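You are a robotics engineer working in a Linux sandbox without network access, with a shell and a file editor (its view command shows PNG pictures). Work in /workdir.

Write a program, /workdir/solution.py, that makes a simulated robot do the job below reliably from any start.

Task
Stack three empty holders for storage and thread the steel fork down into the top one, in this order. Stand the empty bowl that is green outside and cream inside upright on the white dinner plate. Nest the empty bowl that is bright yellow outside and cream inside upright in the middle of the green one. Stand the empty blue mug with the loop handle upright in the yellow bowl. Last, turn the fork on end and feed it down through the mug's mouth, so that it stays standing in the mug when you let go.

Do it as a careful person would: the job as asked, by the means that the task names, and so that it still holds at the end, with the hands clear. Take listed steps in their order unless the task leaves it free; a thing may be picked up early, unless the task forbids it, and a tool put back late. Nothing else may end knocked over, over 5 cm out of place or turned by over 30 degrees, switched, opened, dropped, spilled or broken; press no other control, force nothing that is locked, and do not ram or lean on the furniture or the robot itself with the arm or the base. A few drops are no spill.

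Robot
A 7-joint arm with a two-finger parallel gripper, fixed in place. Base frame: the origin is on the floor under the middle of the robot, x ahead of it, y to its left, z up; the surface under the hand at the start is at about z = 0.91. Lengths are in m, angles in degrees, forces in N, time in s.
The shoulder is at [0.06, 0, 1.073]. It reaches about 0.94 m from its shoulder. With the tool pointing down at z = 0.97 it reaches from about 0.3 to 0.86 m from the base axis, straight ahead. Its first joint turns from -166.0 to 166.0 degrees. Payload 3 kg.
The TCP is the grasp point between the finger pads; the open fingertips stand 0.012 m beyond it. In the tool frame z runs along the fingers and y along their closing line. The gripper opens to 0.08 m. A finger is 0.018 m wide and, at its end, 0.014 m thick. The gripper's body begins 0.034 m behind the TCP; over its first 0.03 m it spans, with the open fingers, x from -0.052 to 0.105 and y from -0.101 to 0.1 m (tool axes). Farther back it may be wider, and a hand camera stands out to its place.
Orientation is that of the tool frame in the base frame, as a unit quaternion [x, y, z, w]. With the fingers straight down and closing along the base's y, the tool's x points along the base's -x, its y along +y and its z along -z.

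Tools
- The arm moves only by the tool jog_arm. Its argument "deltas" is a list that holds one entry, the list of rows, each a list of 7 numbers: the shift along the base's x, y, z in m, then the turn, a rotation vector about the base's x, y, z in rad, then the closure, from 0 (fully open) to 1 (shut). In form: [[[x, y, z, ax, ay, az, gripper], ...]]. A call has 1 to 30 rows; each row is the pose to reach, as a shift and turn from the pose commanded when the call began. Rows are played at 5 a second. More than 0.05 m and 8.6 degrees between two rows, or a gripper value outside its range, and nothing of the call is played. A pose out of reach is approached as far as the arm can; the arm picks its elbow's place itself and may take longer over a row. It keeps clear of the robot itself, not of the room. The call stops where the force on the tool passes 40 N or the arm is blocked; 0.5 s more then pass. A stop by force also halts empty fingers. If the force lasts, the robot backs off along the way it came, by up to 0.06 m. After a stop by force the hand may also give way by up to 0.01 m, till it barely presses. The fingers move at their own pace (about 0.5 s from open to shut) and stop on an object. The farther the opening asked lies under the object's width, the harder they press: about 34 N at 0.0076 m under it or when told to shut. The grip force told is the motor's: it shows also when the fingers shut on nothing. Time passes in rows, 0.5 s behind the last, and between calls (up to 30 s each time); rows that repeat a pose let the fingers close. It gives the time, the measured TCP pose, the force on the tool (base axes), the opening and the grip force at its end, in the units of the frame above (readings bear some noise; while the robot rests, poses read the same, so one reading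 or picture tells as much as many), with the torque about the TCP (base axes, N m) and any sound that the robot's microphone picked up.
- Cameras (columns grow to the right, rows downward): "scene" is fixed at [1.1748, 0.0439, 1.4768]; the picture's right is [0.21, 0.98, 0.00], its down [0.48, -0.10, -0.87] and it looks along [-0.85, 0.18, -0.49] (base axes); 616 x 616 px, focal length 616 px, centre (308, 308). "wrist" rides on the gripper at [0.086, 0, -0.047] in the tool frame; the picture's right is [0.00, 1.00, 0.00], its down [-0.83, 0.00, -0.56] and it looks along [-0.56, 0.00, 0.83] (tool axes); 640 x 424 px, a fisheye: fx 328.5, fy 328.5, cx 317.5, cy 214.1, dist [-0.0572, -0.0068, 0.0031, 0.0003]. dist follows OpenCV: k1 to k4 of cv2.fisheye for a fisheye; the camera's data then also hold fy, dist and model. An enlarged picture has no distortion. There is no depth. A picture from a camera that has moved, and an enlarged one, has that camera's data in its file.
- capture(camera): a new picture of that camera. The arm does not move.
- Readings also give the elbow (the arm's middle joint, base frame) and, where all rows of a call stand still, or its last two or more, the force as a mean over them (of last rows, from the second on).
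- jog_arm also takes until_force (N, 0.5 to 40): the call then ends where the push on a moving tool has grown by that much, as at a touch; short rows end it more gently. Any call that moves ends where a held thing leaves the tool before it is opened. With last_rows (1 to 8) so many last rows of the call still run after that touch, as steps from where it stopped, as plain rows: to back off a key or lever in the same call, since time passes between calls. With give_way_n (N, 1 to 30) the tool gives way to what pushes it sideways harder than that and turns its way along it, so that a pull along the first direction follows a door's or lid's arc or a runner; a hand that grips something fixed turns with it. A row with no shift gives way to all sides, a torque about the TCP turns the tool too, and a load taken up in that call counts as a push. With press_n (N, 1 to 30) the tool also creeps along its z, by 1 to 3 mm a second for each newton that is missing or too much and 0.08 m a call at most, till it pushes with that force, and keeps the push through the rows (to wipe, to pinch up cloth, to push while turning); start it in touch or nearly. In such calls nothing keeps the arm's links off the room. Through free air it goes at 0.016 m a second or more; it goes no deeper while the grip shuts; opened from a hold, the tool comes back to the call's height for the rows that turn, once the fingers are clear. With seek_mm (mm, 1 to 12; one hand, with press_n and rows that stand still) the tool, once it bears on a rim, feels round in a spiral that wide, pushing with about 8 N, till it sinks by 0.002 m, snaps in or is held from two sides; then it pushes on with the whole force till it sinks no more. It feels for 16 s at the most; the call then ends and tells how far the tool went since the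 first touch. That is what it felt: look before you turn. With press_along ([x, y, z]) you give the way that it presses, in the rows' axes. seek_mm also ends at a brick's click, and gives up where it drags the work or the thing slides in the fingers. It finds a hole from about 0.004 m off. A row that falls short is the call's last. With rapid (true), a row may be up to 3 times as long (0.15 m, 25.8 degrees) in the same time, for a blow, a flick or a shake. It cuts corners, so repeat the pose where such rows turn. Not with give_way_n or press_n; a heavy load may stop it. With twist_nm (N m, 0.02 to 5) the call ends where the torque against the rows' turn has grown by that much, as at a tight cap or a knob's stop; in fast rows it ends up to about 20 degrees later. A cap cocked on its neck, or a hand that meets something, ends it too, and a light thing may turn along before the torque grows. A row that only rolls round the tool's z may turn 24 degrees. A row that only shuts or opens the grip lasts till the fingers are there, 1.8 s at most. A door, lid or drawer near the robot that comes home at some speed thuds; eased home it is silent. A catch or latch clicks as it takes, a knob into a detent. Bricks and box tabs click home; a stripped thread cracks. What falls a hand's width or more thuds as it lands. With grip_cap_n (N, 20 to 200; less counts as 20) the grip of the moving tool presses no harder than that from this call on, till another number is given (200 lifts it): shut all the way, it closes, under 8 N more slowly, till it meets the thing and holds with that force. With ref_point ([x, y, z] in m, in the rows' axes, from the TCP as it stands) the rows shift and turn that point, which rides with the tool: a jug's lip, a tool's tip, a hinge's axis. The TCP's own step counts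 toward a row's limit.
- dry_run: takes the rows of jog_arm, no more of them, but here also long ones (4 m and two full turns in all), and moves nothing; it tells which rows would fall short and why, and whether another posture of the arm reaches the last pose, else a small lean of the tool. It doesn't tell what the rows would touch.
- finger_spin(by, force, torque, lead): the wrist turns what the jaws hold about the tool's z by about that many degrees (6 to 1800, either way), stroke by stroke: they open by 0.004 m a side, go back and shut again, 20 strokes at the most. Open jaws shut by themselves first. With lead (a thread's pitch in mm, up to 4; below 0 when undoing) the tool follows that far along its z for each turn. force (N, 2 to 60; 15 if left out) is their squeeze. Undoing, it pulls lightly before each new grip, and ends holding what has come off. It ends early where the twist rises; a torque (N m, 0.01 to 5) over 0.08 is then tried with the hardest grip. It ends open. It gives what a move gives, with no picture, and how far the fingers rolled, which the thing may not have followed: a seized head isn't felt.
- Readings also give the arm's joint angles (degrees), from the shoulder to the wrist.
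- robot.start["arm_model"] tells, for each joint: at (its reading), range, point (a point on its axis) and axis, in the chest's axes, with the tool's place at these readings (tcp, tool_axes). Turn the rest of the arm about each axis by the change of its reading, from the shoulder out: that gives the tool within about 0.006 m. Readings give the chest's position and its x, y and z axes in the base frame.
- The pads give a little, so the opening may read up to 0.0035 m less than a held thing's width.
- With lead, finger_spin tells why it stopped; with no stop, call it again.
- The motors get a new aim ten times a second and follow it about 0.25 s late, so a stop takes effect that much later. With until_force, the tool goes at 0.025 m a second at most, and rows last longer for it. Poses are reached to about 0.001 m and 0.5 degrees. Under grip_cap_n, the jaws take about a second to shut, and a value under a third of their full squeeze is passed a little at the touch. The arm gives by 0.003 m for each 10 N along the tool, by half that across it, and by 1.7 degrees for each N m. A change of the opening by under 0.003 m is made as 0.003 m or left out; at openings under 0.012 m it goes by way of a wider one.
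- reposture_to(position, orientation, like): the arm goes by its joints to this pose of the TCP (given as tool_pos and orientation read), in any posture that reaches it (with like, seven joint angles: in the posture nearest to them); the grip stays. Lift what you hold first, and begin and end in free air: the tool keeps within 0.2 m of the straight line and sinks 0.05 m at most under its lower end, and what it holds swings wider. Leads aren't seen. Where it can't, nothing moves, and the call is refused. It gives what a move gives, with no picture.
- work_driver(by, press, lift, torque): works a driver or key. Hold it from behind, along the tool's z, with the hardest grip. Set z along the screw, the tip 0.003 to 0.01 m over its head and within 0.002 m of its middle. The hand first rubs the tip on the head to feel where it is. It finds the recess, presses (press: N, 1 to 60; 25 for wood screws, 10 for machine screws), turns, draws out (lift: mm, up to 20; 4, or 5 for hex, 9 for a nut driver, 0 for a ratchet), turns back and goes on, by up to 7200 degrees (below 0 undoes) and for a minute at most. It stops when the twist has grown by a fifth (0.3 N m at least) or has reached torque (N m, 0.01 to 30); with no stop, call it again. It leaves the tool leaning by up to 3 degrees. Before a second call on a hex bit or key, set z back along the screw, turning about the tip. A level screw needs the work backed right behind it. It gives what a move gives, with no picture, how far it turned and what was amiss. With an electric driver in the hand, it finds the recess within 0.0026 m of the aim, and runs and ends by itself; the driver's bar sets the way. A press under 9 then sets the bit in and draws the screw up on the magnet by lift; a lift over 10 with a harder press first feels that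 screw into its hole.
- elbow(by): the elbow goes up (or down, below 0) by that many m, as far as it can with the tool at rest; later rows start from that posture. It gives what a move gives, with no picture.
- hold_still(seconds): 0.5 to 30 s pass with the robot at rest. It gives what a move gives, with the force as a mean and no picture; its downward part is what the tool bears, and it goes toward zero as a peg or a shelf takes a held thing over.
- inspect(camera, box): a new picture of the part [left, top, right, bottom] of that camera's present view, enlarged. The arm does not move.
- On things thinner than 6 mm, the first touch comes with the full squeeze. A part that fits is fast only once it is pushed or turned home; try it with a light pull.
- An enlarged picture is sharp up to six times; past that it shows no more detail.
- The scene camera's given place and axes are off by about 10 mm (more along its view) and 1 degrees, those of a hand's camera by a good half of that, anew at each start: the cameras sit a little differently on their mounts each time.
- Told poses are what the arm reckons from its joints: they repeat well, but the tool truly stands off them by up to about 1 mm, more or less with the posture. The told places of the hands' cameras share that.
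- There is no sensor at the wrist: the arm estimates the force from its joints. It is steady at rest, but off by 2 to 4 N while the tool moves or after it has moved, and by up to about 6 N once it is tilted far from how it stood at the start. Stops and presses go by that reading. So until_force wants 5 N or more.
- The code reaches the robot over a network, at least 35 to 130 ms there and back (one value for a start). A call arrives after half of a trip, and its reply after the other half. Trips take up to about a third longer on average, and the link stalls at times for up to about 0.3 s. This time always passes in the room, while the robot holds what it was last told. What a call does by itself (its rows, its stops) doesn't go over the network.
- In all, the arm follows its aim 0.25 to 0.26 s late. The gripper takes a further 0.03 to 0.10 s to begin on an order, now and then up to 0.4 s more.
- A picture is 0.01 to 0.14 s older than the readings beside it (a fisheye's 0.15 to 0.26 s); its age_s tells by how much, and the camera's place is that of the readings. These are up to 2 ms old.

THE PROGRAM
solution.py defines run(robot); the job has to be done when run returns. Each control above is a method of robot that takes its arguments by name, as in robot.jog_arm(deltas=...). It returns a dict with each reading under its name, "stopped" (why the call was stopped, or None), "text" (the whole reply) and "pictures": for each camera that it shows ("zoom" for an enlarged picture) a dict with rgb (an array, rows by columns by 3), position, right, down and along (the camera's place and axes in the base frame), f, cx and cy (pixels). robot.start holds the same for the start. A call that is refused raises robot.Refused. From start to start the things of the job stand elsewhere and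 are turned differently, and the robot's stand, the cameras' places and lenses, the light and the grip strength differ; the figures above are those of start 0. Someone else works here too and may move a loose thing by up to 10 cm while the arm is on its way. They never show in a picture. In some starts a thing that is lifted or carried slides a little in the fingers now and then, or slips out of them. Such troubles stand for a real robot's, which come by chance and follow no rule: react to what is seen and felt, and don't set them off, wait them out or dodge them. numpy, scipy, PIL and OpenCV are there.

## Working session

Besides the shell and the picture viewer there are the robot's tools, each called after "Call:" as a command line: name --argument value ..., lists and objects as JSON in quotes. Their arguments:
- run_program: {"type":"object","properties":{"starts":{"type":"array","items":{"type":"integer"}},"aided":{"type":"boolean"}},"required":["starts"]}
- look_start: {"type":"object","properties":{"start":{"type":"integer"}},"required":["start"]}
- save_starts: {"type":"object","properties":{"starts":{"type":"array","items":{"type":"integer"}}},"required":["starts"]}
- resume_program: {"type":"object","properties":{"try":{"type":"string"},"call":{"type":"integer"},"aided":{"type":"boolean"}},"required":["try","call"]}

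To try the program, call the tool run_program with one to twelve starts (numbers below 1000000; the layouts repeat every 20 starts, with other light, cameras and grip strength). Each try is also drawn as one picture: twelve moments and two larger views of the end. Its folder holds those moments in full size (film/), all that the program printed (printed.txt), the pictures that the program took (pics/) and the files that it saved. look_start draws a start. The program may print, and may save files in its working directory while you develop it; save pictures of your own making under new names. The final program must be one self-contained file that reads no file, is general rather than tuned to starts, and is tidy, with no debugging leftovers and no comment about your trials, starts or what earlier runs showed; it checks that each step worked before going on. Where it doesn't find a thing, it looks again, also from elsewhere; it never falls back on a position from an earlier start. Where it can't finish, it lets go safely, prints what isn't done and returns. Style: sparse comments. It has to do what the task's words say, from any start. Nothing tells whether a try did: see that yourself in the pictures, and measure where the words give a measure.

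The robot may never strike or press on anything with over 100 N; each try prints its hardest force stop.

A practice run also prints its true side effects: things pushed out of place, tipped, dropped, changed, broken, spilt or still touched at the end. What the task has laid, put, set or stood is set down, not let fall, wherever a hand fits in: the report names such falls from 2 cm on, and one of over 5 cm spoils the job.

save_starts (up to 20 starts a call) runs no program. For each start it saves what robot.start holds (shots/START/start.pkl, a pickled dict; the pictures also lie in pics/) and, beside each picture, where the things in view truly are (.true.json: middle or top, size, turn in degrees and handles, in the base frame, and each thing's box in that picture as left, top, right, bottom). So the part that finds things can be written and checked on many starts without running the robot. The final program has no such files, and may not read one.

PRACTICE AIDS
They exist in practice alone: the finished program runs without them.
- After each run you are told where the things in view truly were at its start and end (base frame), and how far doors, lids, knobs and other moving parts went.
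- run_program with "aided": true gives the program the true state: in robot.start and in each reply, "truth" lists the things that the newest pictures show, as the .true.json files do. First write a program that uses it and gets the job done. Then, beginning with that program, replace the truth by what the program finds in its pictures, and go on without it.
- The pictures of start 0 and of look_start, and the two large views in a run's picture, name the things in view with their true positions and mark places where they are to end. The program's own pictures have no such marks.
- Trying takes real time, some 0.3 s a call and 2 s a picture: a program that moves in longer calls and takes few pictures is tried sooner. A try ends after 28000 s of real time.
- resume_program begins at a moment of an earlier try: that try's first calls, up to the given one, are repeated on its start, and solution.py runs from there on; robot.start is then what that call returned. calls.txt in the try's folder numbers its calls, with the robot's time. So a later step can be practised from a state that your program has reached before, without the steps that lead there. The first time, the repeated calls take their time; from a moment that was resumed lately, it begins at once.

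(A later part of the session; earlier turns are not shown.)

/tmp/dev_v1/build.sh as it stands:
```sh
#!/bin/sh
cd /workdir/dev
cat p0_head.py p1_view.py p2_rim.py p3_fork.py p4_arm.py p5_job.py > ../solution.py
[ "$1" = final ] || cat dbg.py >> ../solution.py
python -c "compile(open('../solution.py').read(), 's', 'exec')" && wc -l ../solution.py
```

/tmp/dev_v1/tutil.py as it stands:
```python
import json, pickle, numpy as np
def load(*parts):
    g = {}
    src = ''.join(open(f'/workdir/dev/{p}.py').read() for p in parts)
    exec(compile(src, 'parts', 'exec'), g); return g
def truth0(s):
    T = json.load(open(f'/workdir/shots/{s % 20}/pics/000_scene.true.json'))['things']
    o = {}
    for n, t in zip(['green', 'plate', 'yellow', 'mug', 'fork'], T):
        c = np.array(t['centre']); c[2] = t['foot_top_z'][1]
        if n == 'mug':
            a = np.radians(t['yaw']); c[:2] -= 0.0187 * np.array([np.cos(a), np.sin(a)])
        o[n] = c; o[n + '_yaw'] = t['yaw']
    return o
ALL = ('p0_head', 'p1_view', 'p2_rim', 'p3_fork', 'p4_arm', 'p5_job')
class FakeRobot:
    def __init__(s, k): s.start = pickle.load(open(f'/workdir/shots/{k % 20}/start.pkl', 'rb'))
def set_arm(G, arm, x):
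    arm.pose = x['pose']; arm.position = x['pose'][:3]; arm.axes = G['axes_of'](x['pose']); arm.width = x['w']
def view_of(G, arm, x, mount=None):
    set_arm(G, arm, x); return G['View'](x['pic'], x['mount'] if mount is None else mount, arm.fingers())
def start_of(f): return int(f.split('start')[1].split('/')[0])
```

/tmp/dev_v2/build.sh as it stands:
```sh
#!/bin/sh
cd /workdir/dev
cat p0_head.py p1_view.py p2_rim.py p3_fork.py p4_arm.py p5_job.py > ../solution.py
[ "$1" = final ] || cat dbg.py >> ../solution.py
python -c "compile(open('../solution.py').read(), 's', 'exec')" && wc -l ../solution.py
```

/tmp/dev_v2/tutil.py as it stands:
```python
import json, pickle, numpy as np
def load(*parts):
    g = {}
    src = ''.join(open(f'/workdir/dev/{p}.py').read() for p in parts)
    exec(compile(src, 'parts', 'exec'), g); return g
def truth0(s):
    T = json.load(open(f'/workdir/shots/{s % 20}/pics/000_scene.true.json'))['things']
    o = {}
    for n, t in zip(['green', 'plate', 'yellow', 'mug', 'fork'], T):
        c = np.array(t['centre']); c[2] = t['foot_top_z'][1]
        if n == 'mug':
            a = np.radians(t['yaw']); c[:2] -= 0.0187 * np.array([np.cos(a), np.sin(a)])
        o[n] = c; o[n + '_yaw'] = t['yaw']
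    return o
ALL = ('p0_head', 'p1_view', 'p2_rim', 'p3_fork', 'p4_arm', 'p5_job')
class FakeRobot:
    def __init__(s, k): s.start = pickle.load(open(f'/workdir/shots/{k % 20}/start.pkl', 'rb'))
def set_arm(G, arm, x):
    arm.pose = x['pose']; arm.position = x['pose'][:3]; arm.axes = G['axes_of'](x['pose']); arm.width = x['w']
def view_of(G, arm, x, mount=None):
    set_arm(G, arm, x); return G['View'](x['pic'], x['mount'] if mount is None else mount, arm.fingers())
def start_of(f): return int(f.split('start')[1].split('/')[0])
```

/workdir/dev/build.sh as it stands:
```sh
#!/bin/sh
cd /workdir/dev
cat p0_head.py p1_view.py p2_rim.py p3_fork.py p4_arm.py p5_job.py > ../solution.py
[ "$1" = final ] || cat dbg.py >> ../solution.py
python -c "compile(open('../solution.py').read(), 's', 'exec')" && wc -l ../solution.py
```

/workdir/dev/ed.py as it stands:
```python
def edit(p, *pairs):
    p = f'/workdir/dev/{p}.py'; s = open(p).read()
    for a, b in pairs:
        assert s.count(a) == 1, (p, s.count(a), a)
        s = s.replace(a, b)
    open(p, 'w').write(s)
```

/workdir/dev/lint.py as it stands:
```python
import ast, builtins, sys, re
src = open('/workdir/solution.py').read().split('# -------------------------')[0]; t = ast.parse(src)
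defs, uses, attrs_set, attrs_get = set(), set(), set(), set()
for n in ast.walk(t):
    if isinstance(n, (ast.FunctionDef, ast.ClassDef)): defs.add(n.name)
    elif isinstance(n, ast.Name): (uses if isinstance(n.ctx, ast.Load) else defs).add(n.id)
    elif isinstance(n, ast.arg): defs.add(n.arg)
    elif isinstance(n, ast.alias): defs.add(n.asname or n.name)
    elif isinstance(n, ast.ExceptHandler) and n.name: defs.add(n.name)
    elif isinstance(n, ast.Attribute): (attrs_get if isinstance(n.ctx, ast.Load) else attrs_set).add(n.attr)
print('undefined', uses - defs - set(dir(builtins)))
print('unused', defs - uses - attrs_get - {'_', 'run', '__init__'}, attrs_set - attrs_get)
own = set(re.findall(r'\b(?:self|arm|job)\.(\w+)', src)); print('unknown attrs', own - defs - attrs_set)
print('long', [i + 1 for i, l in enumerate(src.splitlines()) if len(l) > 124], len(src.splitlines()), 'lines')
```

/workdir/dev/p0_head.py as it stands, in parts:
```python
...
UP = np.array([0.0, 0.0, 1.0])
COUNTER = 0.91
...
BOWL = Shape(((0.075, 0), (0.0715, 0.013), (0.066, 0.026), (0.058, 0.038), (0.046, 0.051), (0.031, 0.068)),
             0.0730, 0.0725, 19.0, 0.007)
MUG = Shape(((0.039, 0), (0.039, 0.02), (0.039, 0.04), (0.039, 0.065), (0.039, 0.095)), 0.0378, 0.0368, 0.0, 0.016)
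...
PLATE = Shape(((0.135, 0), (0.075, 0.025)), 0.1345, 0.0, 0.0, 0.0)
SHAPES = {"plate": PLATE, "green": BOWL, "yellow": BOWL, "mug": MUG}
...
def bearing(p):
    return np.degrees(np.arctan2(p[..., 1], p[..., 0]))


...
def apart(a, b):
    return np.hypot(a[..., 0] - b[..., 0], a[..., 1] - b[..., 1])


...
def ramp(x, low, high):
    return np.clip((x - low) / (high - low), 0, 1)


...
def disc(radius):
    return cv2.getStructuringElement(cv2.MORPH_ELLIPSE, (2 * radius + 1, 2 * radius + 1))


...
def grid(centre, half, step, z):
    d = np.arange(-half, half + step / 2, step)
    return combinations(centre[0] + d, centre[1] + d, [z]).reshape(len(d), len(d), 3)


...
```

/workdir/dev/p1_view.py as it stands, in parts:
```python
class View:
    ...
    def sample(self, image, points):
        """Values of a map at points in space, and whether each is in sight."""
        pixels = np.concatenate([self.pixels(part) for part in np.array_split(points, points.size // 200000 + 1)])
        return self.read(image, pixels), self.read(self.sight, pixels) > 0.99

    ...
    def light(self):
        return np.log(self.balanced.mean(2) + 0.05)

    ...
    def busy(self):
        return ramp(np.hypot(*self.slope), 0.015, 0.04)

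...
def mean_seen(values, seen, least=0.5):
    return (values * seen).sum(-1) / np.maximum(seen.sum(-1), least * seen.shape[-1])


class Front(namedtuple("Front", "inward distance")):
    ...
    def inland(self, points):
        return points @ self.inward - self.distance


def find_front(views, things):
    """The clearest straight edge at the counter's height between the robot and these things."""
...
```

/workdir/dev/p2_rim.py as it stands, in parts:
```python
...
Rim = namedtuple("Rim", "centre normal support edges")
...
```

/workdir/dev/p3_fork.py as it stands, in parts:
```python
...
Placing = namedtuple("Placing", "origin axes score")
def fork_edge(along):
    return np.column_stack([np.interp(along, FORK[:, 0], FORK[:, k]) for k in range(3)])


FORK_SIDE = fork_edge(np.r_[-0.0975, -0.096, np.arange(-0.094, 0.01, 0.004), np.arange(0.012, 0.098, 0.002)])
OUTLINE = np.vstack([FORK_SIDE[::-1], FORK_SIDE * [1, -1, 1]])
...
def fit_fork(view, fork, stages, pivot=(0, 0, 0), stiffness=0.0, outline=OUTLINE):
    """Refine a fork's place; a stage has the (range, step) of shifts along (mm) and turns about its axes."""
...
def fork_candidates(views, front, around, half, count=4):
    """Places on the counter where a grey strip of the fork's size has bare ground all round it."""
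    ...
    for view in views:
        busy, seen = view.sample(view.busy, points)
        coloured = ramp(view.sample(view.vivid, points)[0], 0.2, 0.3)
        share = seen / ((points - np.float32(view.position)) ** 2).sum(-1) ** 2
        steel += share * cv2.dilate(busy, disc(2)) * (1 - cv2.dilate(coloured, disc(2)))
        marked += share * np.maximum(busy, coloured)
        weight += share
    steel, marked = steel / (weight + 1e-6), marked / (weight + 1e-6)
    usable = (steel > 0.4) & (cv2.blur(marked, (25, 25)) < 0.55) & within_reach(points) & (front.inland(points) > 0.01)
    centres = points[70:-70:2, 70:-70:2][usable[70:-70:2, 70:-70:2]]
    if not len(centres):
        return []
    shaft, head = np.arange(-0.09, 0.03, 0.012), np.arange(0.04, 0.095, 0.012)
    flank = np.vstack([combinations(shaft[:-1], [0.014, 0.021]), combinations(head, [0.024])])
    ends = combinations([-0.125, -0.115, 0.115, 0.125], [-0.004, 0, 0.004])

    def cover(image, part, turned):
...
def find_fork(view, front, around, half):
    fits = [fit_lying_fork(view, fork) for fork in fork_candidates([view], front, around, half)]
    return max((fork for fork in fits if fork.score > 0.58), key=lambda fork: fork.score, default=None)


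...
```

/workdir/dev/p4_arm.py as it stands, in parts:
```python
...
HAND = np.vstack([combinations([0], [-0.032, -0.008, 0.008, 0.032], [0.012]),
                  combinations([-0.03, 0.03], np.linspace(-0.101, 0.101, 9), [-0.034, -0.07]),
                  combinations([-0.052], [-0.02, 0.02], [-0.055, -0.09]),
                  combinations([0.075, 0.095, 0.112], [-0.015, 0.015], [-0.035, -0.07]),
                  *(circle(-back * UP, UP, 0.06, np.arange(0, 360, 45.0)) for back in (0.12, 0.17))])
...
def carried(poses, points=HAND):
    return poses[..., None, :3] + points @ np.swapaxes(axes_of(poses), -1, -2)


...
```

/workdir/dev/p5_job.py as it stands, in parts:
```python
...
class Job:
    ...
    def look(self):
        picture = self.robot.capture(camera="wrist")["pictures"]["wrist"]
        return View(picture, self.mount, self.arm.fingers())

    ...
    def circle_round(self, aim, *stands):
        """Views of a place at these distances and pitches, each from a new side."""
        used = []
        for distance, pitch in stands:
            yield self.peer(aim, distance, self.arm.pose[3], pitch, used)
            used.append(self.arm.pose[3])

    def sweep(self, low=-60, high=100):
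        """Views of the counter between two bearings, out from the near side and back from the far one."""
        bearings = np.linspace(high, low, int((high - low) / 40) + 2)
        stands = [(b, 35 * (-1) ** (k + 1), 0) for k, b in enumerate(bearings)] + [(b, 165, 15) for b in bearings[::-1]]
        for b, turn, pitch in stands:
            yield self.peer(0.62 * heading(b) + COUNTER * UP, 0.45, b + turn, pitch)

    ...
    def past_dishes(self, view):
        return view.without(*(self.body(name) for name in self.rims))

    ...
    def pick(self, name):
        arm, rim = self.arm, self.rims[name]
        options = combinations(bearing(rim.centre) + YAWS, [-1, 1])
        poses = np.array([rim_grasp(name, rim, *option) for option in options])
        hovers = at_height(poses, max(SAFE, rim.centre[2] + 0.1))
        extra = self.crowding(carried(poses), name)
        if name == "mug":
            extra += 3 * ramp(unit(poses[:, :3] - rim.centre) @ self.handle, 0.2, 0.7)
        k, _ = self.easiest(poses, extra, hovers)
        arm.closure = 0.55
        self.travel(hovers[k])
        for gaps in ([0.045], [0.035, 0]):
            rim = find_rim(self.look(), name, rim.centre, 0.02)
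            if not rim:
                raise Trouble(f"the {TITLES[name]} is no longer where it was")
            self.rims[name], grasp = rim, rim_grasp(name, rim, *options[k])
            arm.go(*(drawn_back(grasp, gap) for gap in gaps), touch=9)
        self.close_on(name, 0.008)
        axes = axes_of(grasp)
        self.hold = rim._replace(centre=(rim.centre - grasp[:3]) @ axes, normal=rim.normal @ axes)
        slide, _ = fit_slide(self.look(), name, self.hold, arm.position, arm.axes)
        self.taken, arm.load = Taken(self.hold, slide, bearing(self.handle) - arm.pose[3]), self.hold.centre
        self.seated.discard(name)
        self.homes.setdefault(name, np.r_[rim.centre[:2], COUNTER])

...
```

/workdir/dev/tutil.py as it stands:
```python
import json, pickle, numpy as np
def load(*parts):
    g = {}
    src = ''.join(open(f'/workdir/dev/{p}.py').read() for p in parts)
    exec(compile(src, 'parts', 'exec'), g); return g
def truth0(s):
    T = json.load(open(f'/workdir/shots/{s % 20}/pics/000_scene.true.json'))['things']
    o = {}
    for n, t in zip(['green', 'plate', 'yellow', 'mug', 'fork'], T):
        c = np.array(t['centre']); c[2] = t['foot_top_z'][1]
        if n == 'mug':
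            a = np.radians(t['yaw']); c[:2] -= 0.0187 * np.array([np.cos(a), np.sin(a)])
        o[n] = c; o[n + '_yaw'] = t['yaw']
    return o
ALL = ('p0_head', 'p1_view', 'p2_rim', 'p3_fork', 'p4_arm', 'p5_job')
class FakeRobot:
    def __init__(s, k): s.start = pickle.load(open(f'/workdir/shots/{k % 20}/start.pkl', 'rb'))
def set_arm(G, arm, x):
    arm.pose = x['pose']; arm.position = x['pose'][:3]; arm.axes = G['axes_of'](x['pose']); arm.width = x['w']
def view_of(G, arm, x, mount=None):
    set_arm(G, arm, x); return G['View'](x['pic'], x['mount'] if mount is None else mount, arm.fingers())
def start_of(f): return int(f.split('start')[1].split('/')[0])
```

```bash
cd /workdir/dev && cp -r /workdir/dev /tmp/dev_v3 && python - <<'EOF'
from ed import edit
edit('p0_head',
('''SHAPES = {"plate": PLATE, "green": BOWL, "yellow": BOWL, "mug": MUG}''',
 '''SHAPES = {"plate": PLATE, "green": BOWL._replace(wall=0.0745, lean=22.0, bite=0.017), "yellow": BOWL, "mug": MUG}'''))
edit('p3_fork',
('''OUTLINE = np.vstack([FORK_SIDE[::-1], FORK_SIDE * [1, -1, 1]])
''', '''OUTLINE = np.vstack([FORK_SIDE[::-1], FORK_SIDE * [1, -1, 1]])
FLANK = np.vstack([[(-0.112, 0.004, 0.002)], fork_edge(np.linspace(-0.0975, 0.0975, 20)) + [0, 0.012, 0], [(0.112, 0.006, 0.02)]])
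'''),
('''def fit_lying_fork(view, fork):
    stages = [dict(x=(18, 3), y=(8, 1), yaw=(6, 1)), dict(x=(3, 0.5), y=(1, 0.3), yaw=(1, 0.25))]
    flipped = Placing(fork.origin, fork.axes * [-1, -1, 1], 0)
    return max((fit_fork(view, f, stages) for f in (fork, flipped)), key=lambda f: f.score)
''', '''def fit_lying_fork(view, fork):
    """The best fit near this place, scored by its edges and by bare ground that is alike on both sides."""
    stages = [dict(x=(18, 3), y=(8, 1), yaw=(6, 1)), dict(x=(3, 0.5), y=(1, 0.3), yaw=(1, 0.25))]
    flipped = Placing(fork.origin, fork.axes * [-1, -1, 1], 0)
    origin, axes, edges = max((fit_fork(view, f, stages) for f in (fork, flipped)), key=lambda f: f.score)
    flanks = origin + np.array([FLANK, FLANK * [1, -1, 1]]) @ axes.T
    (light, seen), (busy, _) = view.sample(view.light, flanks), view.sample(view.busy, flanks)
    marks = mean_seen(np.abs(light[0] - light[1]), seen.all(0), 0.1) + mean_seen(busy.ravel(), seen.ravel(), 0.1)
    return Placing(origin, axes, edges * view.sample(view.light, origin + OUTLINE @ axes.T)[1].mean() - marks)
'''),
('fork.score > 0.58)', 'fork.score > 0.35)'),
('''def likeliest_fork(views, front):
    def worth(fork):
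        nearest = sorted(views, key=lambda view: np.linalg.norm(view.position - fork.origin))
        return np.mean([fit_lying_fork(view, fork).score for view in nearest[:3]]) + 0.3 * fork.score

    return max(fork_candidates(views, front, 0.3 * front.inward, 0.72, count=10), key=worth, default=None)
''', '''def likely_forks(views, front):
    """The three likeliest places for the fork, the best first."""
    def worth(fork):
        nearest = sorted(views, key=lambda view: np.linalg.norm(view.position - fork.origin))
        return np.mean(sorted(fit_lying_fork(view, fork).score for view in nearest[:4])[-2:]) + 0.3 * fork.score

    return sorted(fork_candidates(views, front, 0.3 * front.inward, 0.72, count=10), key=worth, reverse=True)[:3]
'''))
edit('p5_job',
('self.fork = likeliest_fork(bare, self.front)', 'self.fork = next(iter(likely_forks(bare, self.front)), None)'),
('''        for everywhere in (False, True):
            if everywhere:
                self.fork = likeliest_fork([self.past_dishes(view) for view in self.sweep()], self.front)
            if self.fork is not None:
                place = np.r_[self.fork.origin[:2], COUNTER]
                for view in self.circle_round(place, (0.3, 20), (0.33, 20), (0.36, 20)):
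                    if fork := find_fork(view, self.front, place, 0.2):
                        self.fork = fork
                        return
''', '''        def guesses():
            if self.fork is not None:
                yield self.fork
            yield from likely_forks([self.past_dishes(view) for view in self.sweep()], self.front)

        for guess in guesses():
            place = np.r_[guess.origin[:2], COUNTER]
            for view in self.circle_round(place, (0.3, 20), (0.33, 20), (0.36, 20)):
                if fork := find_fork(self.past_dishes(view), self.front, place, 0.2):
                    self.fork = fork
                    return
'''),
('''        fork = fit_lying_fork(self.look(), self.fork)
        if fork.score < 0.55 or''', '''        fork = fit_lying_fork(self.past_dishes(self.look()), self.fork)
        if fork.score < 0.33 or'''))
EOF
cd /workdir && cat > dev/t29.py <<'EOF'
# survey replay: worth of fork candidates; pick-time scores
import sys, glob, time; sys.path.insert(0, 'dev')
from tutil import *
G = load(*ALL); globals().update(G)
for f in sorted(sum((glob.glob(f'runs/{p}/log.pkl') for p in sys.argv[1:]), []), key=start_of):
    s = start_of(f); L = pickle.load(open(f, 'rb')); j = Job(FakeRobot(s)); mount = L[-1]['mount']; T = truth0(s)
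    S = [x for x in L if 'sweep' in x['by'] and 'seek' not in x['by'] and 'seek_fork' not in x['by'] and 'guesses' not in x['by']]
    R = L[len(S)]['rims']; j.rims = {k: Rim(c, n, 0, None) for k, (c, n) in R.items()}; j.handle = L[len(S)]['handle']
    V = [j.past_dishes(view_of(G, j.arm, x, mount)) for x in S]
    front = find_front(V, np.array([c for c, n in R.values()])); out = []
    for c in fork_candidates(V, front, 0.3 * front.inward, 0.72, count=10):
        nearest = sorted(V, key=lambda view: np.linalg.norm(view.position - c.origin))
        sc = [fit_lying_fork(view, c).score for view in nearest[:4]]
        out.append((np.mean(sorted(sc)[-2:]) + 0.3 * c.score, c.score, apart(c.origin, T['fork'])))
    out.sort(reverse=True)
    line = f'{f[5:-8]:12s} ' + ' | '.join(f'{w:.2f} {c:.2f} {d * 1000:4.0f}' for w, c, d in out[:3]) + '  pick'
    for x in L:
        if x['by'][-2] == 'pick_fork':
            j.rims = {k: Rim(c, n, 0, None) for k, (c, n) in x['rims'].items()}; j.handle = x['handle']; t = x['truth']['fork']
            k = Placing(np.r_[t['centre'][:2], COUNTER], Rotation.from_euler('z', t['yaw'], degrees=True).as_matrix(), 0)
            line += f' {fit_lying_fork(j.past_dishes(view_of(G, j.arm, x)), k).score:.2f}'
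    print(line, flush=True)
EOF
(timeout 570 python dev/t29.py '025_*' '022_*' '021_*' > /tmp/o1 2>&1 &  timeout 570 python dev/t29.py '023_*' '024_*' > /tmp/o2 2>&1; wait); cat /tmp/o1 /tmp/o2
```

```text
022_start2   0.86 0.78    9 | 0.36 0.38   59 | 0.24 0.38  647  pick 0.63 0.60
021_start2   0.85 0.79    9 | 0.32 0.37   59 | 0.24 0.53  443  pick
022_start3   0.86 0.86    8 | 0.41 0.41   60 | 0.28 0.39  784  pick 0.54 0.54
021_start3   0.86 0.86    1 | 0.47 0.49   54 | 0.30 0.47  407  pick
022_start4   0.80 0.76    7 | 0.41 0.47   55 | 0.33 0.39  825  pick 0.44
021_start4   0.81 0.76    7 | 0.40 0.46   59 | 0.32 0.60  682  pick
021_start7   0.76 0.74   14 | 0.27 0.41  498 | 0.24 0.44  607  pick 0.42 0.68
022_start9   0.86 0.80    6 | 0.52 0.45   50 | 0.29 0.50  362  pick 0.70 0.65
021_start9   0.88 0.80    6 | 0.45 0.44   47 | 0.29 0.49  362  pick
021_start10  0.65 0.66    4 | 0.25 0.45  416 | 0.23 0.41  375  pick 0.66 0.62 0.59 0.00
021_start11  0.82 0.74    5 | 0.28 0.47  618 | 0.22 0.48  356  pick 0.55
021_start12  0.77 0.76    5 | 0.29 0.44  570 | 0.25 0.48  539  pick 0.42 0.68 0.60
025_start21  0.79 0.74    6 | 0.20 0.37  677 | 0.19 0.39  373  pick 0.63
025_start26  0.86 0.88    4 | 0.36 0.46  684 | 0.28 0.48  505  pick 0.63 0.57 0.63
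025_start31  0.81 0.71    9 | 0.27 0.44  788 | 0.21 0.46  507  pick 0.53
025_start33  0.85 0.83    4 | 0.50 0.41   56 | 0.25 0.48  508  pick 0.66 0.58 0.58 0.59
025_start35  0.75 0.79    7 | 0.21 0.44  634 | 0.19 0.45  368  pick 0.49 0.64
025_start36  0.84 0.85   13 | 0.20 0.40  548 | 0.19 0.42  309  pick 0.61
025_start37  0.62 0.64   10 | 0.22 0.44  372 | 0.21 0.43  316  pick 0.41
025_start38  0.91 0.87    5 | 0.50 0.43   55 | 0.26 0.43  395  pick 0.62
025_start39  0.79 0.74    4 | 0.41 0.42   60 | 0.24 0.42  422  pick 0.69 0.62
025_start40  0.77 0.81    4 | 0.23 0.35  372 | 0.20 0.47  312  pick 0.67 0.60
025_start41  0.80 0.77    2 | 0.23 0.45  676 | 0.21 0.39  669  pick 0.63
025_start42  0.24 0.42  409 | 0.23 0.42  663 | 0.22 0.45  433  pick 0.00 0.00 0.00 0.00 0.00 0.00 0.00 0.00 0.00 0.00
023_start13  0.84 0.84    8 | 0.50 0.42   60 | 0.24 0.40  608  pick 0.61 0.62
023_start14  0.78 0.82    6 | 0.30 0.55  335 | 0.26 0.43  573  pick 0.51 0.56
023_start15  0.79 0.80    9 | 0.22 0.41  640 | 0.20 0.53  578  pick
024_start15  0.77 0.79    9 | 0.21 0.41  640 | 0.21 0.48  631  pick 0.55 0.58
023_start16  0.72 0.81   11 | 0.23 0.41  558 | 0.20 0.46  349  pick 0.64
023_start17  0.65 0.74   10 | 0.26 0.45  396 | 0.17 0.37  317  pick 0.48
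023_start18  0.91 0.89    5 | 0.47 0.44   52 | 0.26 0.46  497  pick 0.55
023_start19  0.85 0.78    4 | 0.46 0.42   54 | 0.27 0.49  469  pick 0.69 0.71
023_start20  0.71 0.84    4 | 0.28 0.44  305 | 0.20 0.32  396  pick 0.64 0.54
023_start21  0.81 0.75    6 | 0.22 0.44  678 | 0.21 0.38  373  pick
024_start21  0.80 0.76    6 | 0.22 0.41  676 | 0.18 0.39  373  pick 0.57 0.62
024_start22  0.85 0.80    5 | 0.44 0.39   55 | 0.26 0.40  412  pick 0.68 0.56 0.58
024_start23  0.83 0.84    1 | 0.32 0.44   54 | 0.21 0.40  602  pick 0.51
024_start24  0.76 0.64    7 | 0.49 0.46   46 | 0.24 0.59  684  pick 0.56
023_start25  0.84 0.86    8 | 0.25 0.43  337 | 0.19 0.44  612  pick 0.65 0.57
023_start26  0.87 0.90    3 | 0.37 0.46  684 | 0.27 0.47  502  pick
024_start26  0.86 0.89    8 | 0.38 0.45  684 | 0.30 0.48  505  pick 0.62 0.56 0.62
024_start27  0.79 0.76   10 | 0.30 0.48  500 | 0.26 0.47  425  pick 0.46
023_start28  0.62 0.69    9 | 0.27 0.50  425 | 0.25 0.47  525  pick 0.57 0.55
024_start29  0.92 0.81    6 | 0.48 0.41   47 | 0.27 0.48  646  pick 0.48 0.59
024_start30  0.73 0.68    4 | 0.31 0.47  424 | 0.23 0.40  476  pick 0.60
024_start32  0.64 0.72   12 | 0.30 0.49  358 | 0.29 0.45  569  pick 0.38
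024_start34  0.88 0.83    6 | 0.44 0.36   58 | 0.27 0.52  429  pick 0.43 0.63
```

```bash
cd /workdir && cat > dev/t30.py <<'EOF'
import sys, glob, time; sys.path.insert(0, 'dev')
from tutil import *
G = load(*ALL); globals().update(G)
ims = []
for f in [f'runs/{a}/log.pkl' for a in sys.argv[1:]]:
    s = start_of(f); L = pickle.load(open(f, 'rb')); j = Job(FakeRobot(s)); mount = L[-1]['mount']; T = truth0(s)
    S = [x for x in L if 'sweep' in x['by'] and 'seek' not in x['by'] and 'seek_fork' not in x['by'] and 'guesses' not in x['by']]
    R = L[len(S)]['rims']; j.rims = {k: Rim(c, n, 0, None) for k, (c, n) in R.items()}; j.handle = L[len(S)]['handle']
    V = [j.past_dishes(view_of(G, j.arm, x, mount)) for x in S]
    front = find_front(V, np.array([c for c, n in R.values()])); print(front, bearing(front.inward), T['fork'], front.inland(T['fork']))
    points = grid(T['fork'], 0.3, 0.002, COUNTER + 0.007).astype(np.float32)
    steel = marked = weight = 0
    for view in V:
        busy, seen = view.sample(view.busy, points)
        coloured = ramp(view.sample(view.vivid, points)[0], 0.2, 0.3)
        share = seen / ((points - np.float32(view.position)) ** 2).sum(-1) ** 2
        steel += share * cv2.dilate(busy, disc(2)) * (1 - cv2.dilate(coloured, disc(2)))
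        marked += share * np.maximum(busy, coloured)
        weight += share
    steel, marked = steel / (weight + 1e-6), marked / (weight + 1e-6)
    ims.append(np.hstack([steel, marked, cv2.blur(marked, (25, 25)), 1.0 * (front.inland(points) > 0.01)]))
cv2.imwrite('/tmp/a.png', np.vstack(ims) * 255)
EOF
python dev/t30.py 025_start42 024_start22 025_start37
```

```text
Front(inward=array([0.70710678, 0.70710678, 0.        ]), distance=np.float64(0.42)) 45.0 [0.173 0.774 0.932] 0.24963012178366045
Front(inward=array([0.70710678, 0.70710678, 0.        ]), distance=np.float64(0.42)) 45.0 [0.173 0.774 0.932] 0.24963012178366045
Front(inward=array([0.70710678, 0.70710678, 0.        ]), distance=np.float64(0.47000000000000003)) 45.0 [0.176 0.595 0.932] 0.07517932829482804[ WARN:0@3.090] global loadsave.cpp:1063 imwrite_ Unsupported depth image for selected encoder is fallbacked to CV_8U.
```

View /tmp/a.png

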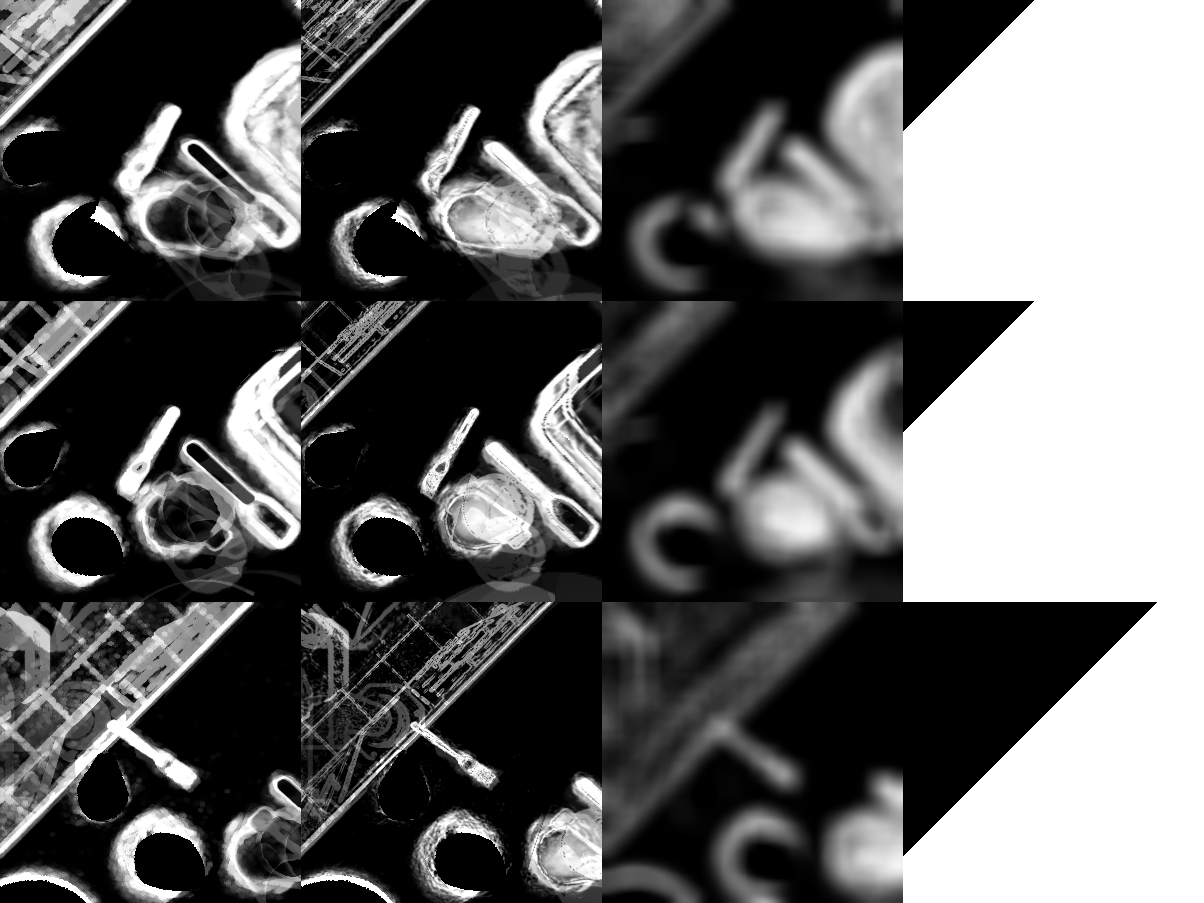

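```bash
cd /workdir && python - <<'EOF'
import sys; sys.path.insert(0, 'dev')
from tutil import *
G = load(*ALL); globals().update(G)
for r in ('025_start42', '024_start22'):
    L = pickle.load(open(f'runs/{r}/log.pkl', 'rb'))
    for x in L[:9]:
        if 'sweep' in x['by']: print(r, x['n'], x['pose'].round(2), round(float(x['pose'][3] - bearing(x['pose']))), {k: c[:2].round(2).tolist() for k, (c, n) in x['rims'].items()})
EOF
sed -i 's/(25, 25)) < 0.55)/(25, 25)) < 0.7)/' dev/p3_fork.py; time python dev/t29.py 025_start42 025_start37 024_start32
```

```text
025_start42 2 [ -0.09   0.45   1.23  59.08 -15.02   0.06] -43 {'green': [0.32, 0.62], 'yellow': [0.55, 0.1], 'mug': [0.15, 0.53]}
025_start42 4 [ 0.3   0.43  1.27 91.13 -0.16  0.  ] 36 {'green': [0.32, 0.62], 'yellow': [0.55, 0.1], 'mug': [0.15, 0.53]}
025_start42 6 [ 0.41  0.33  1.27  3.32  0.23 -0.12] -36 {'green': [0.32, 0.62], 'yellow': [0.55, 0.1], 'mug': [0.15, 0.53]}
025_start42 8 [ 5.300e-01 -1.000e-02  1.270e+00  3.538e+01 -3.000e-02 -1.100e-01] 36 {'green': [0.32, 0.62], 'yellow': [0.55, 0.1], 'mug': [0.15, 0.53]}
025_start42 10 [6.3000e-01 6.0000e-02 1.2800e+00 1.7025e+02 1.4970e+01 2.4000e-01] 165 {'green': [0.32, 0.62], 'yellow': [0.55, 0.1], 'mug': [0.15, 0.53]}
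025_start42 12 [  0.53   0.14   1.23  93.41 -15.12  -0.2 ] 79 {'green': [0.32, 0.62], 'yellow': [0.55, 0.1], 'mug': [0.15, 0.53]}
025_start42 14 [ 3.5000e-01  3.5000e-01  1.2300e+00  1.0607e+02 -1.4940e+01 -2.0000e-02] 61 {'green': [0.32, 0.62], 'yellow': [0.55, 0.1], 'mug': [0.15, 0.53]}
025_start42 16 [ 1.000e-02  4.200e-01  1.230e+00  8.954e+01 -1.495e+01  2.700e-01] 0 {'green': [0.32, 0.62], 'yellow': [0.55, 0.1], 'mug': [0.15, 0.53]}
024_start22 2 [ 2.000e-02  5.300e-01  1.270e+00  5.159e+01 -1.000e-01  5.000e-02] -36 {'green': [0.38, 0.6], 'yellow': [0.68, 0.03], 'mug': [0.21, 0.49]}
024_start22 4 [ 0.35  0.39  1.27 83.92  0.09 -0.24] 36 {'green': [0.38, 0.6], 'yellow': [0.68, 0.03], 'mug': [0.21, 0.49]}
024_start22 6 [ 0.45  0.28  1.27 -4.13  0.22  0.24] -36 {'green': [0.38, 0.6], 'yellow': [0.68, 0.03], 'mug': [0.21, 0.49]}
024_start22 8 [ 0.52 -0.08  1.27 27.29 -0.25 -0.06] 36 {'green': [0.38, 0.6], 'yellow': [0.68, 0.03], 'mug': [0.21, 0.49]}
024_start22 10 [ 6.300e-01 -3.000e-02  1.280e+00  1.624e+02  1.503e+01 -2.300e-01] 165 {'green': [0.38, 0.6], 'yellow': [0.68, 0.03], 'mug': [0.21, 0.49]}
024_start22 12 [  0.57   0.27   1.28 190.49  14.81   0.37] 165 {'green': [0.38, 0.6], 'yellow': [0.68, 0.03], 'mug': [0.21, 0.49]}
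024_start22 14 [  0.38   0.51   1.28 218.97  15.23  -0.39] 166 {'green': [0.38, 0.6], 'yellow': [0.68, 0.03], 'mug': [0.21, 0.49]}
024_start22 16 [9.0000e-02 6.3000e-01 1.2900e+00 2.4653e+02 1.5070e+01 1.4000e-01] 165 {'green': [0.38, 0.6], 'yellow': [0.68, 0.03], 'mug': [0.21, 0.49]}
024_start32  0.64 0.72   12 | 0.30 0.49  358 | 0.29 0.45  569  pick 0.38
025_start37  0.62 0.64   10 | 0.22 0.44  372 | 0.21 0.43  316  pick 0.41
025_start42  0.24 0.42  409 | 0.23 0.42  663 | 0.22 0.45  433  pick 0.00 0.00 0.00 0.00 0.00 0.00 0.00 0.00 0.00 0.00
real	0m22.848s
user	0m23.743s
sys	0m0.979s
```

```bash
cd /workdir && python - <<'EOF'
import sys; sys.path.insert(0, 'dev')
from tutil import *
G = load(*ALL); globals().update(G)
for s in (2, 22, 42):
    S = pickle.load(open(f'shots/{s}/start.pkl', 'rb')); T = json.load(open(f'shots/{s}/pics/000_scene.true.json'))['things']
    print(s, S['chest position'], S['joint angles'], np.round(S['pictures']['scene']['position'], 2), [(t['name'], t['centre'][:2]) for t in T[:5]])
print({tuple(np.round(pickle.load(open(f'shots/{s}/start.pkl', 'rb'))['chest position'], 3)) for s in range(60)})
ims = [cv2.imread(f'shots/{s}/pics/000_scene.png') for s in (22, 42)]
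cv2.imwrite('/tmp/a.png', np.hstack(ims))
EOF
```

```text
2 [0.0002, -0.0001, 1.0729] [77.5, -13.6, 2.0, 99.4, 0.7, 94.3, 79.4] [-0.58  0.6   1.37] [('cereal bowl', [0.361, 0.632]), ('dinner plate', [0.457, 0.303]), ('cereal bowl', [0.627, 0.097]), ('mug', [0.18, 0.545]), ('fork', [0.173, 0.774])]
22 [0.0003, -0.0, 1.0732] [47.2, -17.3, 2.5, 107.5, 0.8, 89.8, 49.5] [-0.15  1.18  1.42] [('cereal bowl', [0.361, 0.632]), ('dinner plate', [0.457, 0.303]), ('cereal bowl', [0.627, 0.097]), ('mug', [0.18, 0.545]), ('fork', [0.173, 0.774])]
42 [-0.0, -0.0001, 1.0731] [0.9, -34.1, 3.0, 120.1, 1.6, 94.1, 3.3] [-0.58  0.57  1.38] [('cereal bowl', [0.36, 0.632]), ('dinner plate', [0.457, 0.304]), ('cereal bowl', [0.627, 0.097]), ('mug', [0.18, 0.545]), ('fork', [0.173, 0.774])]
{(np.float64(0.0), np.float64(-0.0), np.float64(1.073))}
```

View /tmp/a.png

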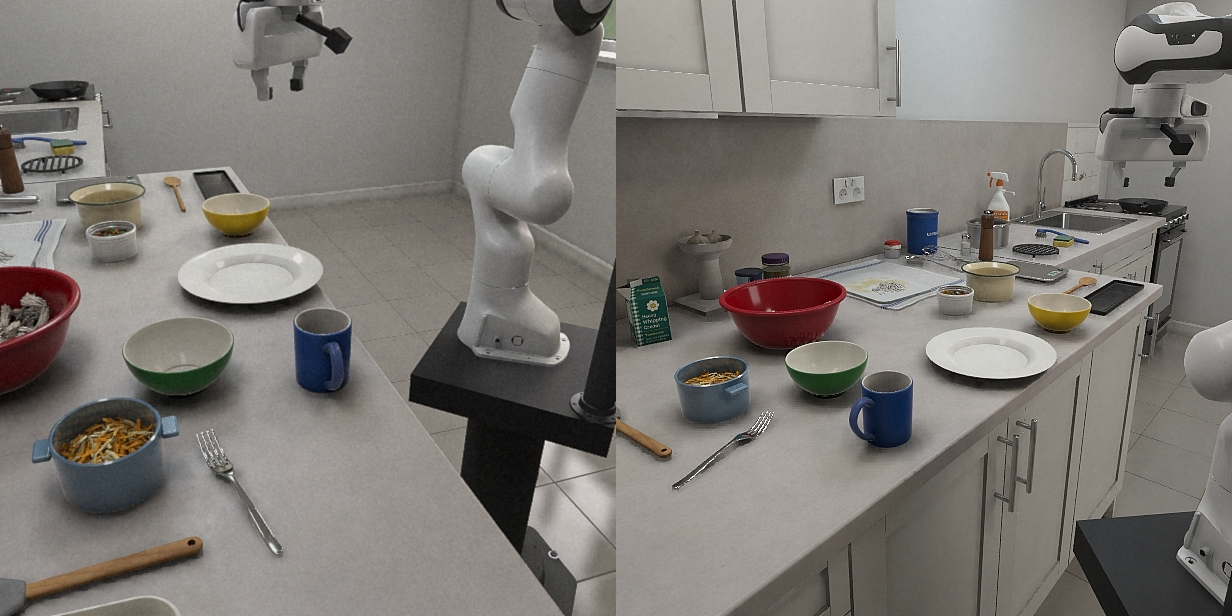

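```bash
cd /workdir && ls runs/025_start42/pics | head -5; cat runs/025_start42/pics/$(ls runs/025_start42/pics | grep json | head -1) | head -c 600; echo; python - <<'EOF'
import sys; sys.path.insert(0, 'dev')
from tutil import *
for s in (2, 22, 42):
    S = pickle.load(open(f'shots/{s}/start.pkl', 'rb')); print(S['arm_model']['range'], S['arm_model']['at'], S['tool_pos'], S['orientation'])
EOF
```

```text
000_scene.json
000_scene.png
000_wrist.json
000_wrist.png
003_wrist.json
{"position": [-0.5822, 0.5694, 1.3769], "right": [-0.1382, -0.9904, 0.0], "down": [-0.3292, 0.0459, -0.9431], "along": [0.9341, -0.1304, -0.3324], "f": 539.5, "cx": 308.0, "cy": 308.0, "age_s": 0.049}
[[-164.0, 164.0], [-99.0, 99.0], [-164.0, 164.0], [6.0, 174.0], [-164.0, 164.0], [-33.0, 179.0], [-209.0, 119.0]] [77.46, -13.59, 2.05, 99.43, 0.73, 94.27, 79.45] [0.1416, 0.4634, 1.3025] [-0.001, 1.0, -0.001, -0.002]
[[-164.0, 164.0], [-99.0, 99.0], [-164.0, 164.0], [6.0, 174.0], [-164.0, 164.0], [-33.0, 179.0], [-209.0, 119.0]] [47.16, -17.31, 2.51, 107.52, 0.75, 89.78, 49.51] [0.3525, 0.3513, 1.2734] [0.0, 1.0, 0.0, 0.0]
[[-164.0, 164.0], [-99.0, 99.0], [-164.0, 164.0], [6.0, 174.0], [-164.0, 164.0], [-33.0, 179.0], [-209.0, 119.0]] [0.85, -34.14, 2.96, 120.06, 1.59, 94.05, 3.35] [0.4149, 0.0328, 1.2831] [-0.001, 1.0, -0.001, 0.0]
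```

```bash
cd /workdir/dev && python - <<'EOF'
from ed import edit
edit('p5_job',
('''        slack = 0.012 + (SHAPES[self.held].bite if self.held in SHAPES else 0.01)  # how far it can slide and be held
        points = carried(poses, np.vstack([HAND, load, load + slack * UP]))
''', '''        slack = 0.003 + (SHAPES[self.held].bite if self.held in SHAPES else 0.02)  # how far it can slide and be held
        sagged = load @ Rotation.from_euler("x", [[-15], [15]], degrees=True).as_matrix() + slack * UP
        points = carried(poses, np.vstack([HAND, load, *sagged]))
'''))
edit('dbg', ("pose=j.arm.pose, w=", "pose=j.arm.pose, joints=j.arm.joints, w="))
EOF
cd .. && sh dev/build.sh && python dev/lint.py
```

```text
1383 ../solution.py
undefined set()
unused set() set()
unknown attrs {'__dict__', 'inward'}
long [509] 1277 lines
```

Call:
run_program --starts '[42,37,3,4,14,24]' --aided true

```text
start 42: the program ran to its end; ended at 274 s after 126 calls; force stops 0; side effects: none; picture: runs/026_start42/film.png
truly, at the start (base frame, m): cereal bowl middle [0.36, 0.632, 0.944], turned -133.0 degrees; dinner plate middle [0.457, 0.304, 0.922], turned -43.0 degrees; cereal bowl middle [0.627, 0.097, 0.944], turned 4.0 degrees; mug middle [0.18, 0.545, 0.957], turned 133.0 degrees; fork middle [0.173, 0.774, 0.921], turned -32.0 degrees
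truly, at the end (base frame, m): cereal bowl middle [0.434, 0.663, 0.944], turned -140.0 degrees; dinner plate middle [0.457, 0.304, 0.922], turned -43.0 degrees; cereal bowl middle [0.627, 0.097, 0.944], turned 4.0 degrees; mug middle [0.18, 0.545, 0.957], turned 133.0 degrees; fork middle [0.173, 0.774, 0.921], turned -32.0 degrees; mixing bowl middle [0.623, 0.737, 0.966], turned -45.0 degrees; cheese bowl middle [0.311, 0.82, 0.946], turned -45.0 degrees
truly, parts that move: top worktop unit drawer slides from 0 (shut) to 475 (open) mm: 0 at the start, 0 to 0 on the way, 0 at the end
Trying again: the fingers missed the green bowl; Trying again: the green bowl is no longer where it was; Trying again: the fingers missed the green bowl; Trying again: the fingers missed the green bowl; Trying again: the fingers missed the green bowl; Trying again: the fingers missed the green bowl; Trying again: the fingers missed the green bowl; Trying again: the fingers missed the green bowl; Trying again: the fingers missed the green bowl; Trying again: the fingers missed the green bowl; Not done: green bowl, yellow bowl, mug, fork (the green bowl
cpu 35

start 37: the program ran to its end; ended at 261 s after 125 calls; force stops 0; side effects: none; picture: runs/026_start37/film.png
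truly, at the start (base frame, m): cereal bowl middle [0.39, 0.615, 0.944], turned 132.0 degrees; dinner plate middle [0.564, 0.359, 0.922], turned -45.0 degrees; cereal bowl middle [0.73, 0.195, 0.944], turned -129.0 degrees; mug middle [0.244, 0.5, 0.957], turned -180.0 degrees; fork middle [0.176, 0.595, 0.921], turned 54.0 degrees
truly, at the end (base frame, m): cereal bowl middle [0.357, 0.573, 0.944], turned 120.0 degrees; dinner plate middle [0.564, 0.359, 0.922], turned -45.0 degrees; cereal bowl middle [0.73, 0.195, 0.944], turned -129.0 degrees; mug middle [0.243, 0.5, 0.957], turned -179.0 degrees; fork middle [0.176, 0.595, 0.921], turned 54.0 degrees; cheese bowl middle [0.382, 0.82, 0.946], turned -45.0 degrees
Trying again: the fingers missed the green bowl; Trying again: the green bowl is no longer where it was; Trying again: the fingers missed the green bowl; Trying again: the fingers missed the green bowl; Trying again: the fingers missed the green bowl; Trying again: the fingers missed the green bowl; Trying again: the fingers missed the green bowl; Trying again: the fingers missed the green bowl; Trying again: the fingers missed the green bowl; Trying again: the fingers missed the green bowl; Not done: green bowl, yellow bowl, mug, fork (the green bowl
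cpu 29

start 3: the program ran to its end; ended at 277 s after 125 calls; force stops 0; side effects: none; picture: runs/026_start3/film.png
truly, at the start (base frame, m): cereal bowl middle [0.661, 0.168, 0.944], turned 21.0 degrees; dinner plate middle [0.552, -0.095, 0.922], turned -90.0 degrees; cereal bowl middle [0.502, -0.359, 0.944], turned -23.0 degrees; mug middle [0.452, 0.135, 0.957], turned 45.0 degrees; fork middle [0.437, 0.369, 0.921], turned -114.0 degrees
truly, at the end (base frame, m): cereal bowl middle [0.691, 0.101, 0.944], turned 27.0 degrees; dinner plate middle [0.552, -0.095, 0.922], turned -90.0 degrees; cereal bowl middle [0.502, -0.359, 0.944], turned -23.0 degrees; mug middle [0.452, 0.135, 0.957], turned 45.0 degrees; fork middle [0.437, 0.369, 0.921], turned -114.0 degrees; mixing bowl middle [0.911, 0.08, 0.966], turned -90.0 degrees; ramekin middle [0.73, -0.325, 0.939], turned -90.0 degrees; cheese bowl middle [0.75, 0.36, 0.946], turned -90.0 degrees
Trying again: the green bowl is no longer where it was; Trying again: the fingers missed the green bowl; Trying again: the fingers missed the green bowl; Trying again: the fingers missed the green bowl; Trying again: the fingers missed the green bowl; Trying again: the fingers missed the green bowl; Trying again: the fingers missed the green bowl; Trying again: the fingers missed the green bowl; Trying again: the fingers missed the green bowl; Trying again: the fingers missed the green bowl; Not done: green bowl, yellow bowl, mug, fork (the green bowl
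cpu 32

start 4: the program ran to its end; ended at 282 s after 124 calls; force stops 0; side effects: none; picture: runs/026_start4/film.png
truly, at the start (base frame, m): cereal bowl middle [0.39, 0.546, 0.944], turned -132.0 degrees; dinner plate middle [0.493, 0.288, 0.922], turned -45.0 degrees; cereal bowl middle [0.622, 0.079, 0.944], turned 137.0 degrees; mug middle [0.205, 0.427, 0.957], turned 91.0 degrees; fork middle [0.059, 0.607, 0.921], turned -107.0 degrees
truly, at the end (base frame, m): cereal bowl middle [0.309, 0.628, 0.944], turned -132.0 degrees; dinner plate middle [0.493, 0.288, 0.922], turned -45.0 degrees; cereal bowl middle [0.622, 0.079, 0.944], turned 137.0 degrees; mug middle [0.205, 0.427, 0.957], turned 91.0 degrees; fork middle [0.059, 0.607, 0.921], turned -107.0 degrees; cheese bowl middle [0.311, 0.761, 0.946], turned -46.0 degrees; mixing bowl middle [0.623, 0.666, 0.966], turned -45.0 degrees; silicone spatula middle [0.255, 0.884, 0.916], turned 48.0 degrees
truly, parts that move: top worktop unit drawer slides from 0 (shut) to 475 (open) mm: 0 at the start, 0 to 0 on the way, 0 at the end
Trying again: the green bowl is no longer where it was; Trying again: the fingers missed the green bowl; Trying again: the fingers missed the green bowl; Trying again: the fingers missed the green bowl; Trying again: the fingers missed the green bowl; Trying again: the fingers missed the green bowl; Trying again: the fingers missed the green bowl; Trying again: the fingers missed the green bowl; Trying again: the fingers missed the green bowl; Trying again: the fingers missed the green bowl; Not done: green bowl, yellow bowl, mug, fork (the green bowl
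cpu 30

start 14: the program ran to its end; ended at 268 s after 124 calls; force stops 0; side effects: none; picture: runs/026_start14/film.png
truly, at the start (base frame, m): cereal bowl middle [0.375, 0.587, 0.944], turned -45.0 degrees; dinner plate middle [0.515, 0.4, 0.922], turned -48.0 degrees; cereal bowl middle [0.617, 0.135, 0.944], turned 85.0 degrees; mug middle [0.257, 0.467, 0.957], turned -10.0 degrees; fork middle [0.134, 0.694, 0.921], turned -99.0 degrees
truly, at the end (base frame, m): cereal bowl middle [0.467, 0.67, 0.944], turned -37.0 degrees; dinner plate middle [0.515, 0.4, 0.922], turned -48.0 degrees; cereal bowl middle [0.617, 0.135, 0.944], turned 85.0 degrees; mug middle [0.257, 0.467, 0.957], turned -10.0 degrees; fork middle [0.134, 0.694, 0.921], turned -99.0 degrees; mixing bowl middle [0.658, 0.701, 0.966], turned -45.0 degrees; cheese bowl middle [0.346, 0.785, 0.946], turned -45.0 degrees
Trying again: the fingers missed the green bowl; Trying again: the fingers missed the green bowl; Trying again: the green bowl is no longer where it was; Trying again: the fingers missed the green bowl; Trying again: the fingers missed the green bowl; Trying again: the fingers missed the green bowl; Trying again: the fingers missed the green bowl; Trying again: the fingers missed the green bowl; Trying again: the fingers missed the green bowl; Trying again: the fingers missed the green bowl; Not done: green bowl, yellow bowl, mug, fork (the green bowl
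cpu 32

start 24: the program ran to its end; ended at 273 s after 125 calls; force stops 0; side effects: none; picture: runs/026_start24/film.png
truly, at the start (base frame, m): cereal bowl middle [0.39, 0.546, 0.944], turned -132.0 degrees; dinner plate middle [0.493, 0.288, 0.922], turned -45.0 degrees; cereal bowl middle [0.622, 0.079, 0.944], turned 137.0 degrees; mug middle [0.205, 0.427, 0.957], turned 91.0 degrees; fork middle [0.059, 0.607, 0.921], turned -107.0 degrees
truly, at the end (base frame, m): cereal bowl middle [0.417, 0.571, 0.944], turned -140.0 degrees; dinner plate middle [0.493, 0.288, 0.922], turned -45.0 degrees; cereal bowl middle [0.622, 0.079, 0.944], turned 137.0 degrees; mug middle [0.205, 0.427, 0.957], turned 91.0 degrees; fork middle [0.059, 0.607, 0.921], turned -107.0 degrees; cheese bowl middle [0.311, 0.75, 0.946], turned -45.0 degrees; mixing bowl middle [0.623, 0.666, 0.966], turned -45.0 degrees; silicone spatula middle [0.255, 0.884, 0.916], turned 48.0 degrees
truly, parts that move: top worktop unit drawer slides from 0 (shut) to 475 (open) mm: 0 at the start, 0 to 0 on the way, 0 at the end
Trying again: the fingers missed the green bowl; Trying again: the fingers missed the green bowl; Trying again: the fingers missed the green bowl; Trying again: the fingers missed the green bowl; Trying again: the fingers missed the green bowl; Trying again: the fingers missed the green bowl; Trying again: the fingers missed the green bowl; Trying again: the fingers missed the green bowl; Trying again: the fingers missed the green bowl; Trying again: the fingers missed the green bowl; Not done: green bowl, yellow bowl, mug, fork (the green bowl
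cpu 30
```

```bash
cd /workdir && sed -i 's/self.close_on(name, 0.008)/self.close_on(name, 0.016)/' dev/p5_job.py && sh dev/build.sh && head -3 runs/026_start42/trace.txt | cut -c1-330; python - <<'EOF'
import sys; sys.path.insert(0, 'dev')
from tutil import *
G = load(*ALL); globals().update(G)
for r in ('026_start42',):
    L = pickle.load(open(f'runs/{r}/log.pkl', 'rb'))
    for x in L[:9]:
        if 'sweep' in x['by']: print(r, x['n'], np.round(x['pose'][:3], 2), round(float(x['pose'][3] - bearing(x['pose']))), np.degrees(x['joints']).round())
EOF
```

```text
1383 ../solution.py
 16   38.7 survey  w 0.0799 yaw 22  plate sup 1.00 tilt 0/0 e [1. 0. 1.] | green sup 1.00 tilt 0/0 e [ 3. -2.  0.] | yellow sup 0.76 tilt 0/0 e [-0. -0.  0.] | mug sup 1.00 tilt 0/0 e [-1. -2.  1.] h -5 | fork sc 0.43 e [ 201. -361.   -0.] yaw -104 tilt 0/0 |
 18   66.6 check False w 0.0799 yaw 44  green sup 1.00 tilt 0/0 e [0. 0. 0.] |
 24   81.2 pick raised Blocked('the fingers missed the green bowl')
026_start42 2 [-0.09  0.45  1.23] -43 [111. -22.   2. 121. -12.  72.  57.]
026_start42 4 [0.3  0.43 1.27] 36 [102. -14. -35. 102.  -8.  89. -24.]
026_start42 6 [0.41 0.33 1.27] -36 [ 83. -16. -33. 104.  -8.  90.  48.]
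026_start42 8 [ 0.53 -0.01  1.27] 36 [ 76. -36. -54. 105. -29.  97. -11.]
026_start42 10 [0.63 0.05 1.28] 166 [ 111.  -49.  -65.   94.  -57.   96. -132.]
026_start42 12 [0.53 0.14 1.23] 78 [ 97. -46. -60. 112. -28.  85. -51.]
026_start42 14 [0.35 0.35 1.23] 62 [109. -40. -48. 122. -19.  76. -38.]
026_start42 16 [0.06 0.43 1.23] 22 [116. -36. -21. 132. -11.  68.  -4.]
```

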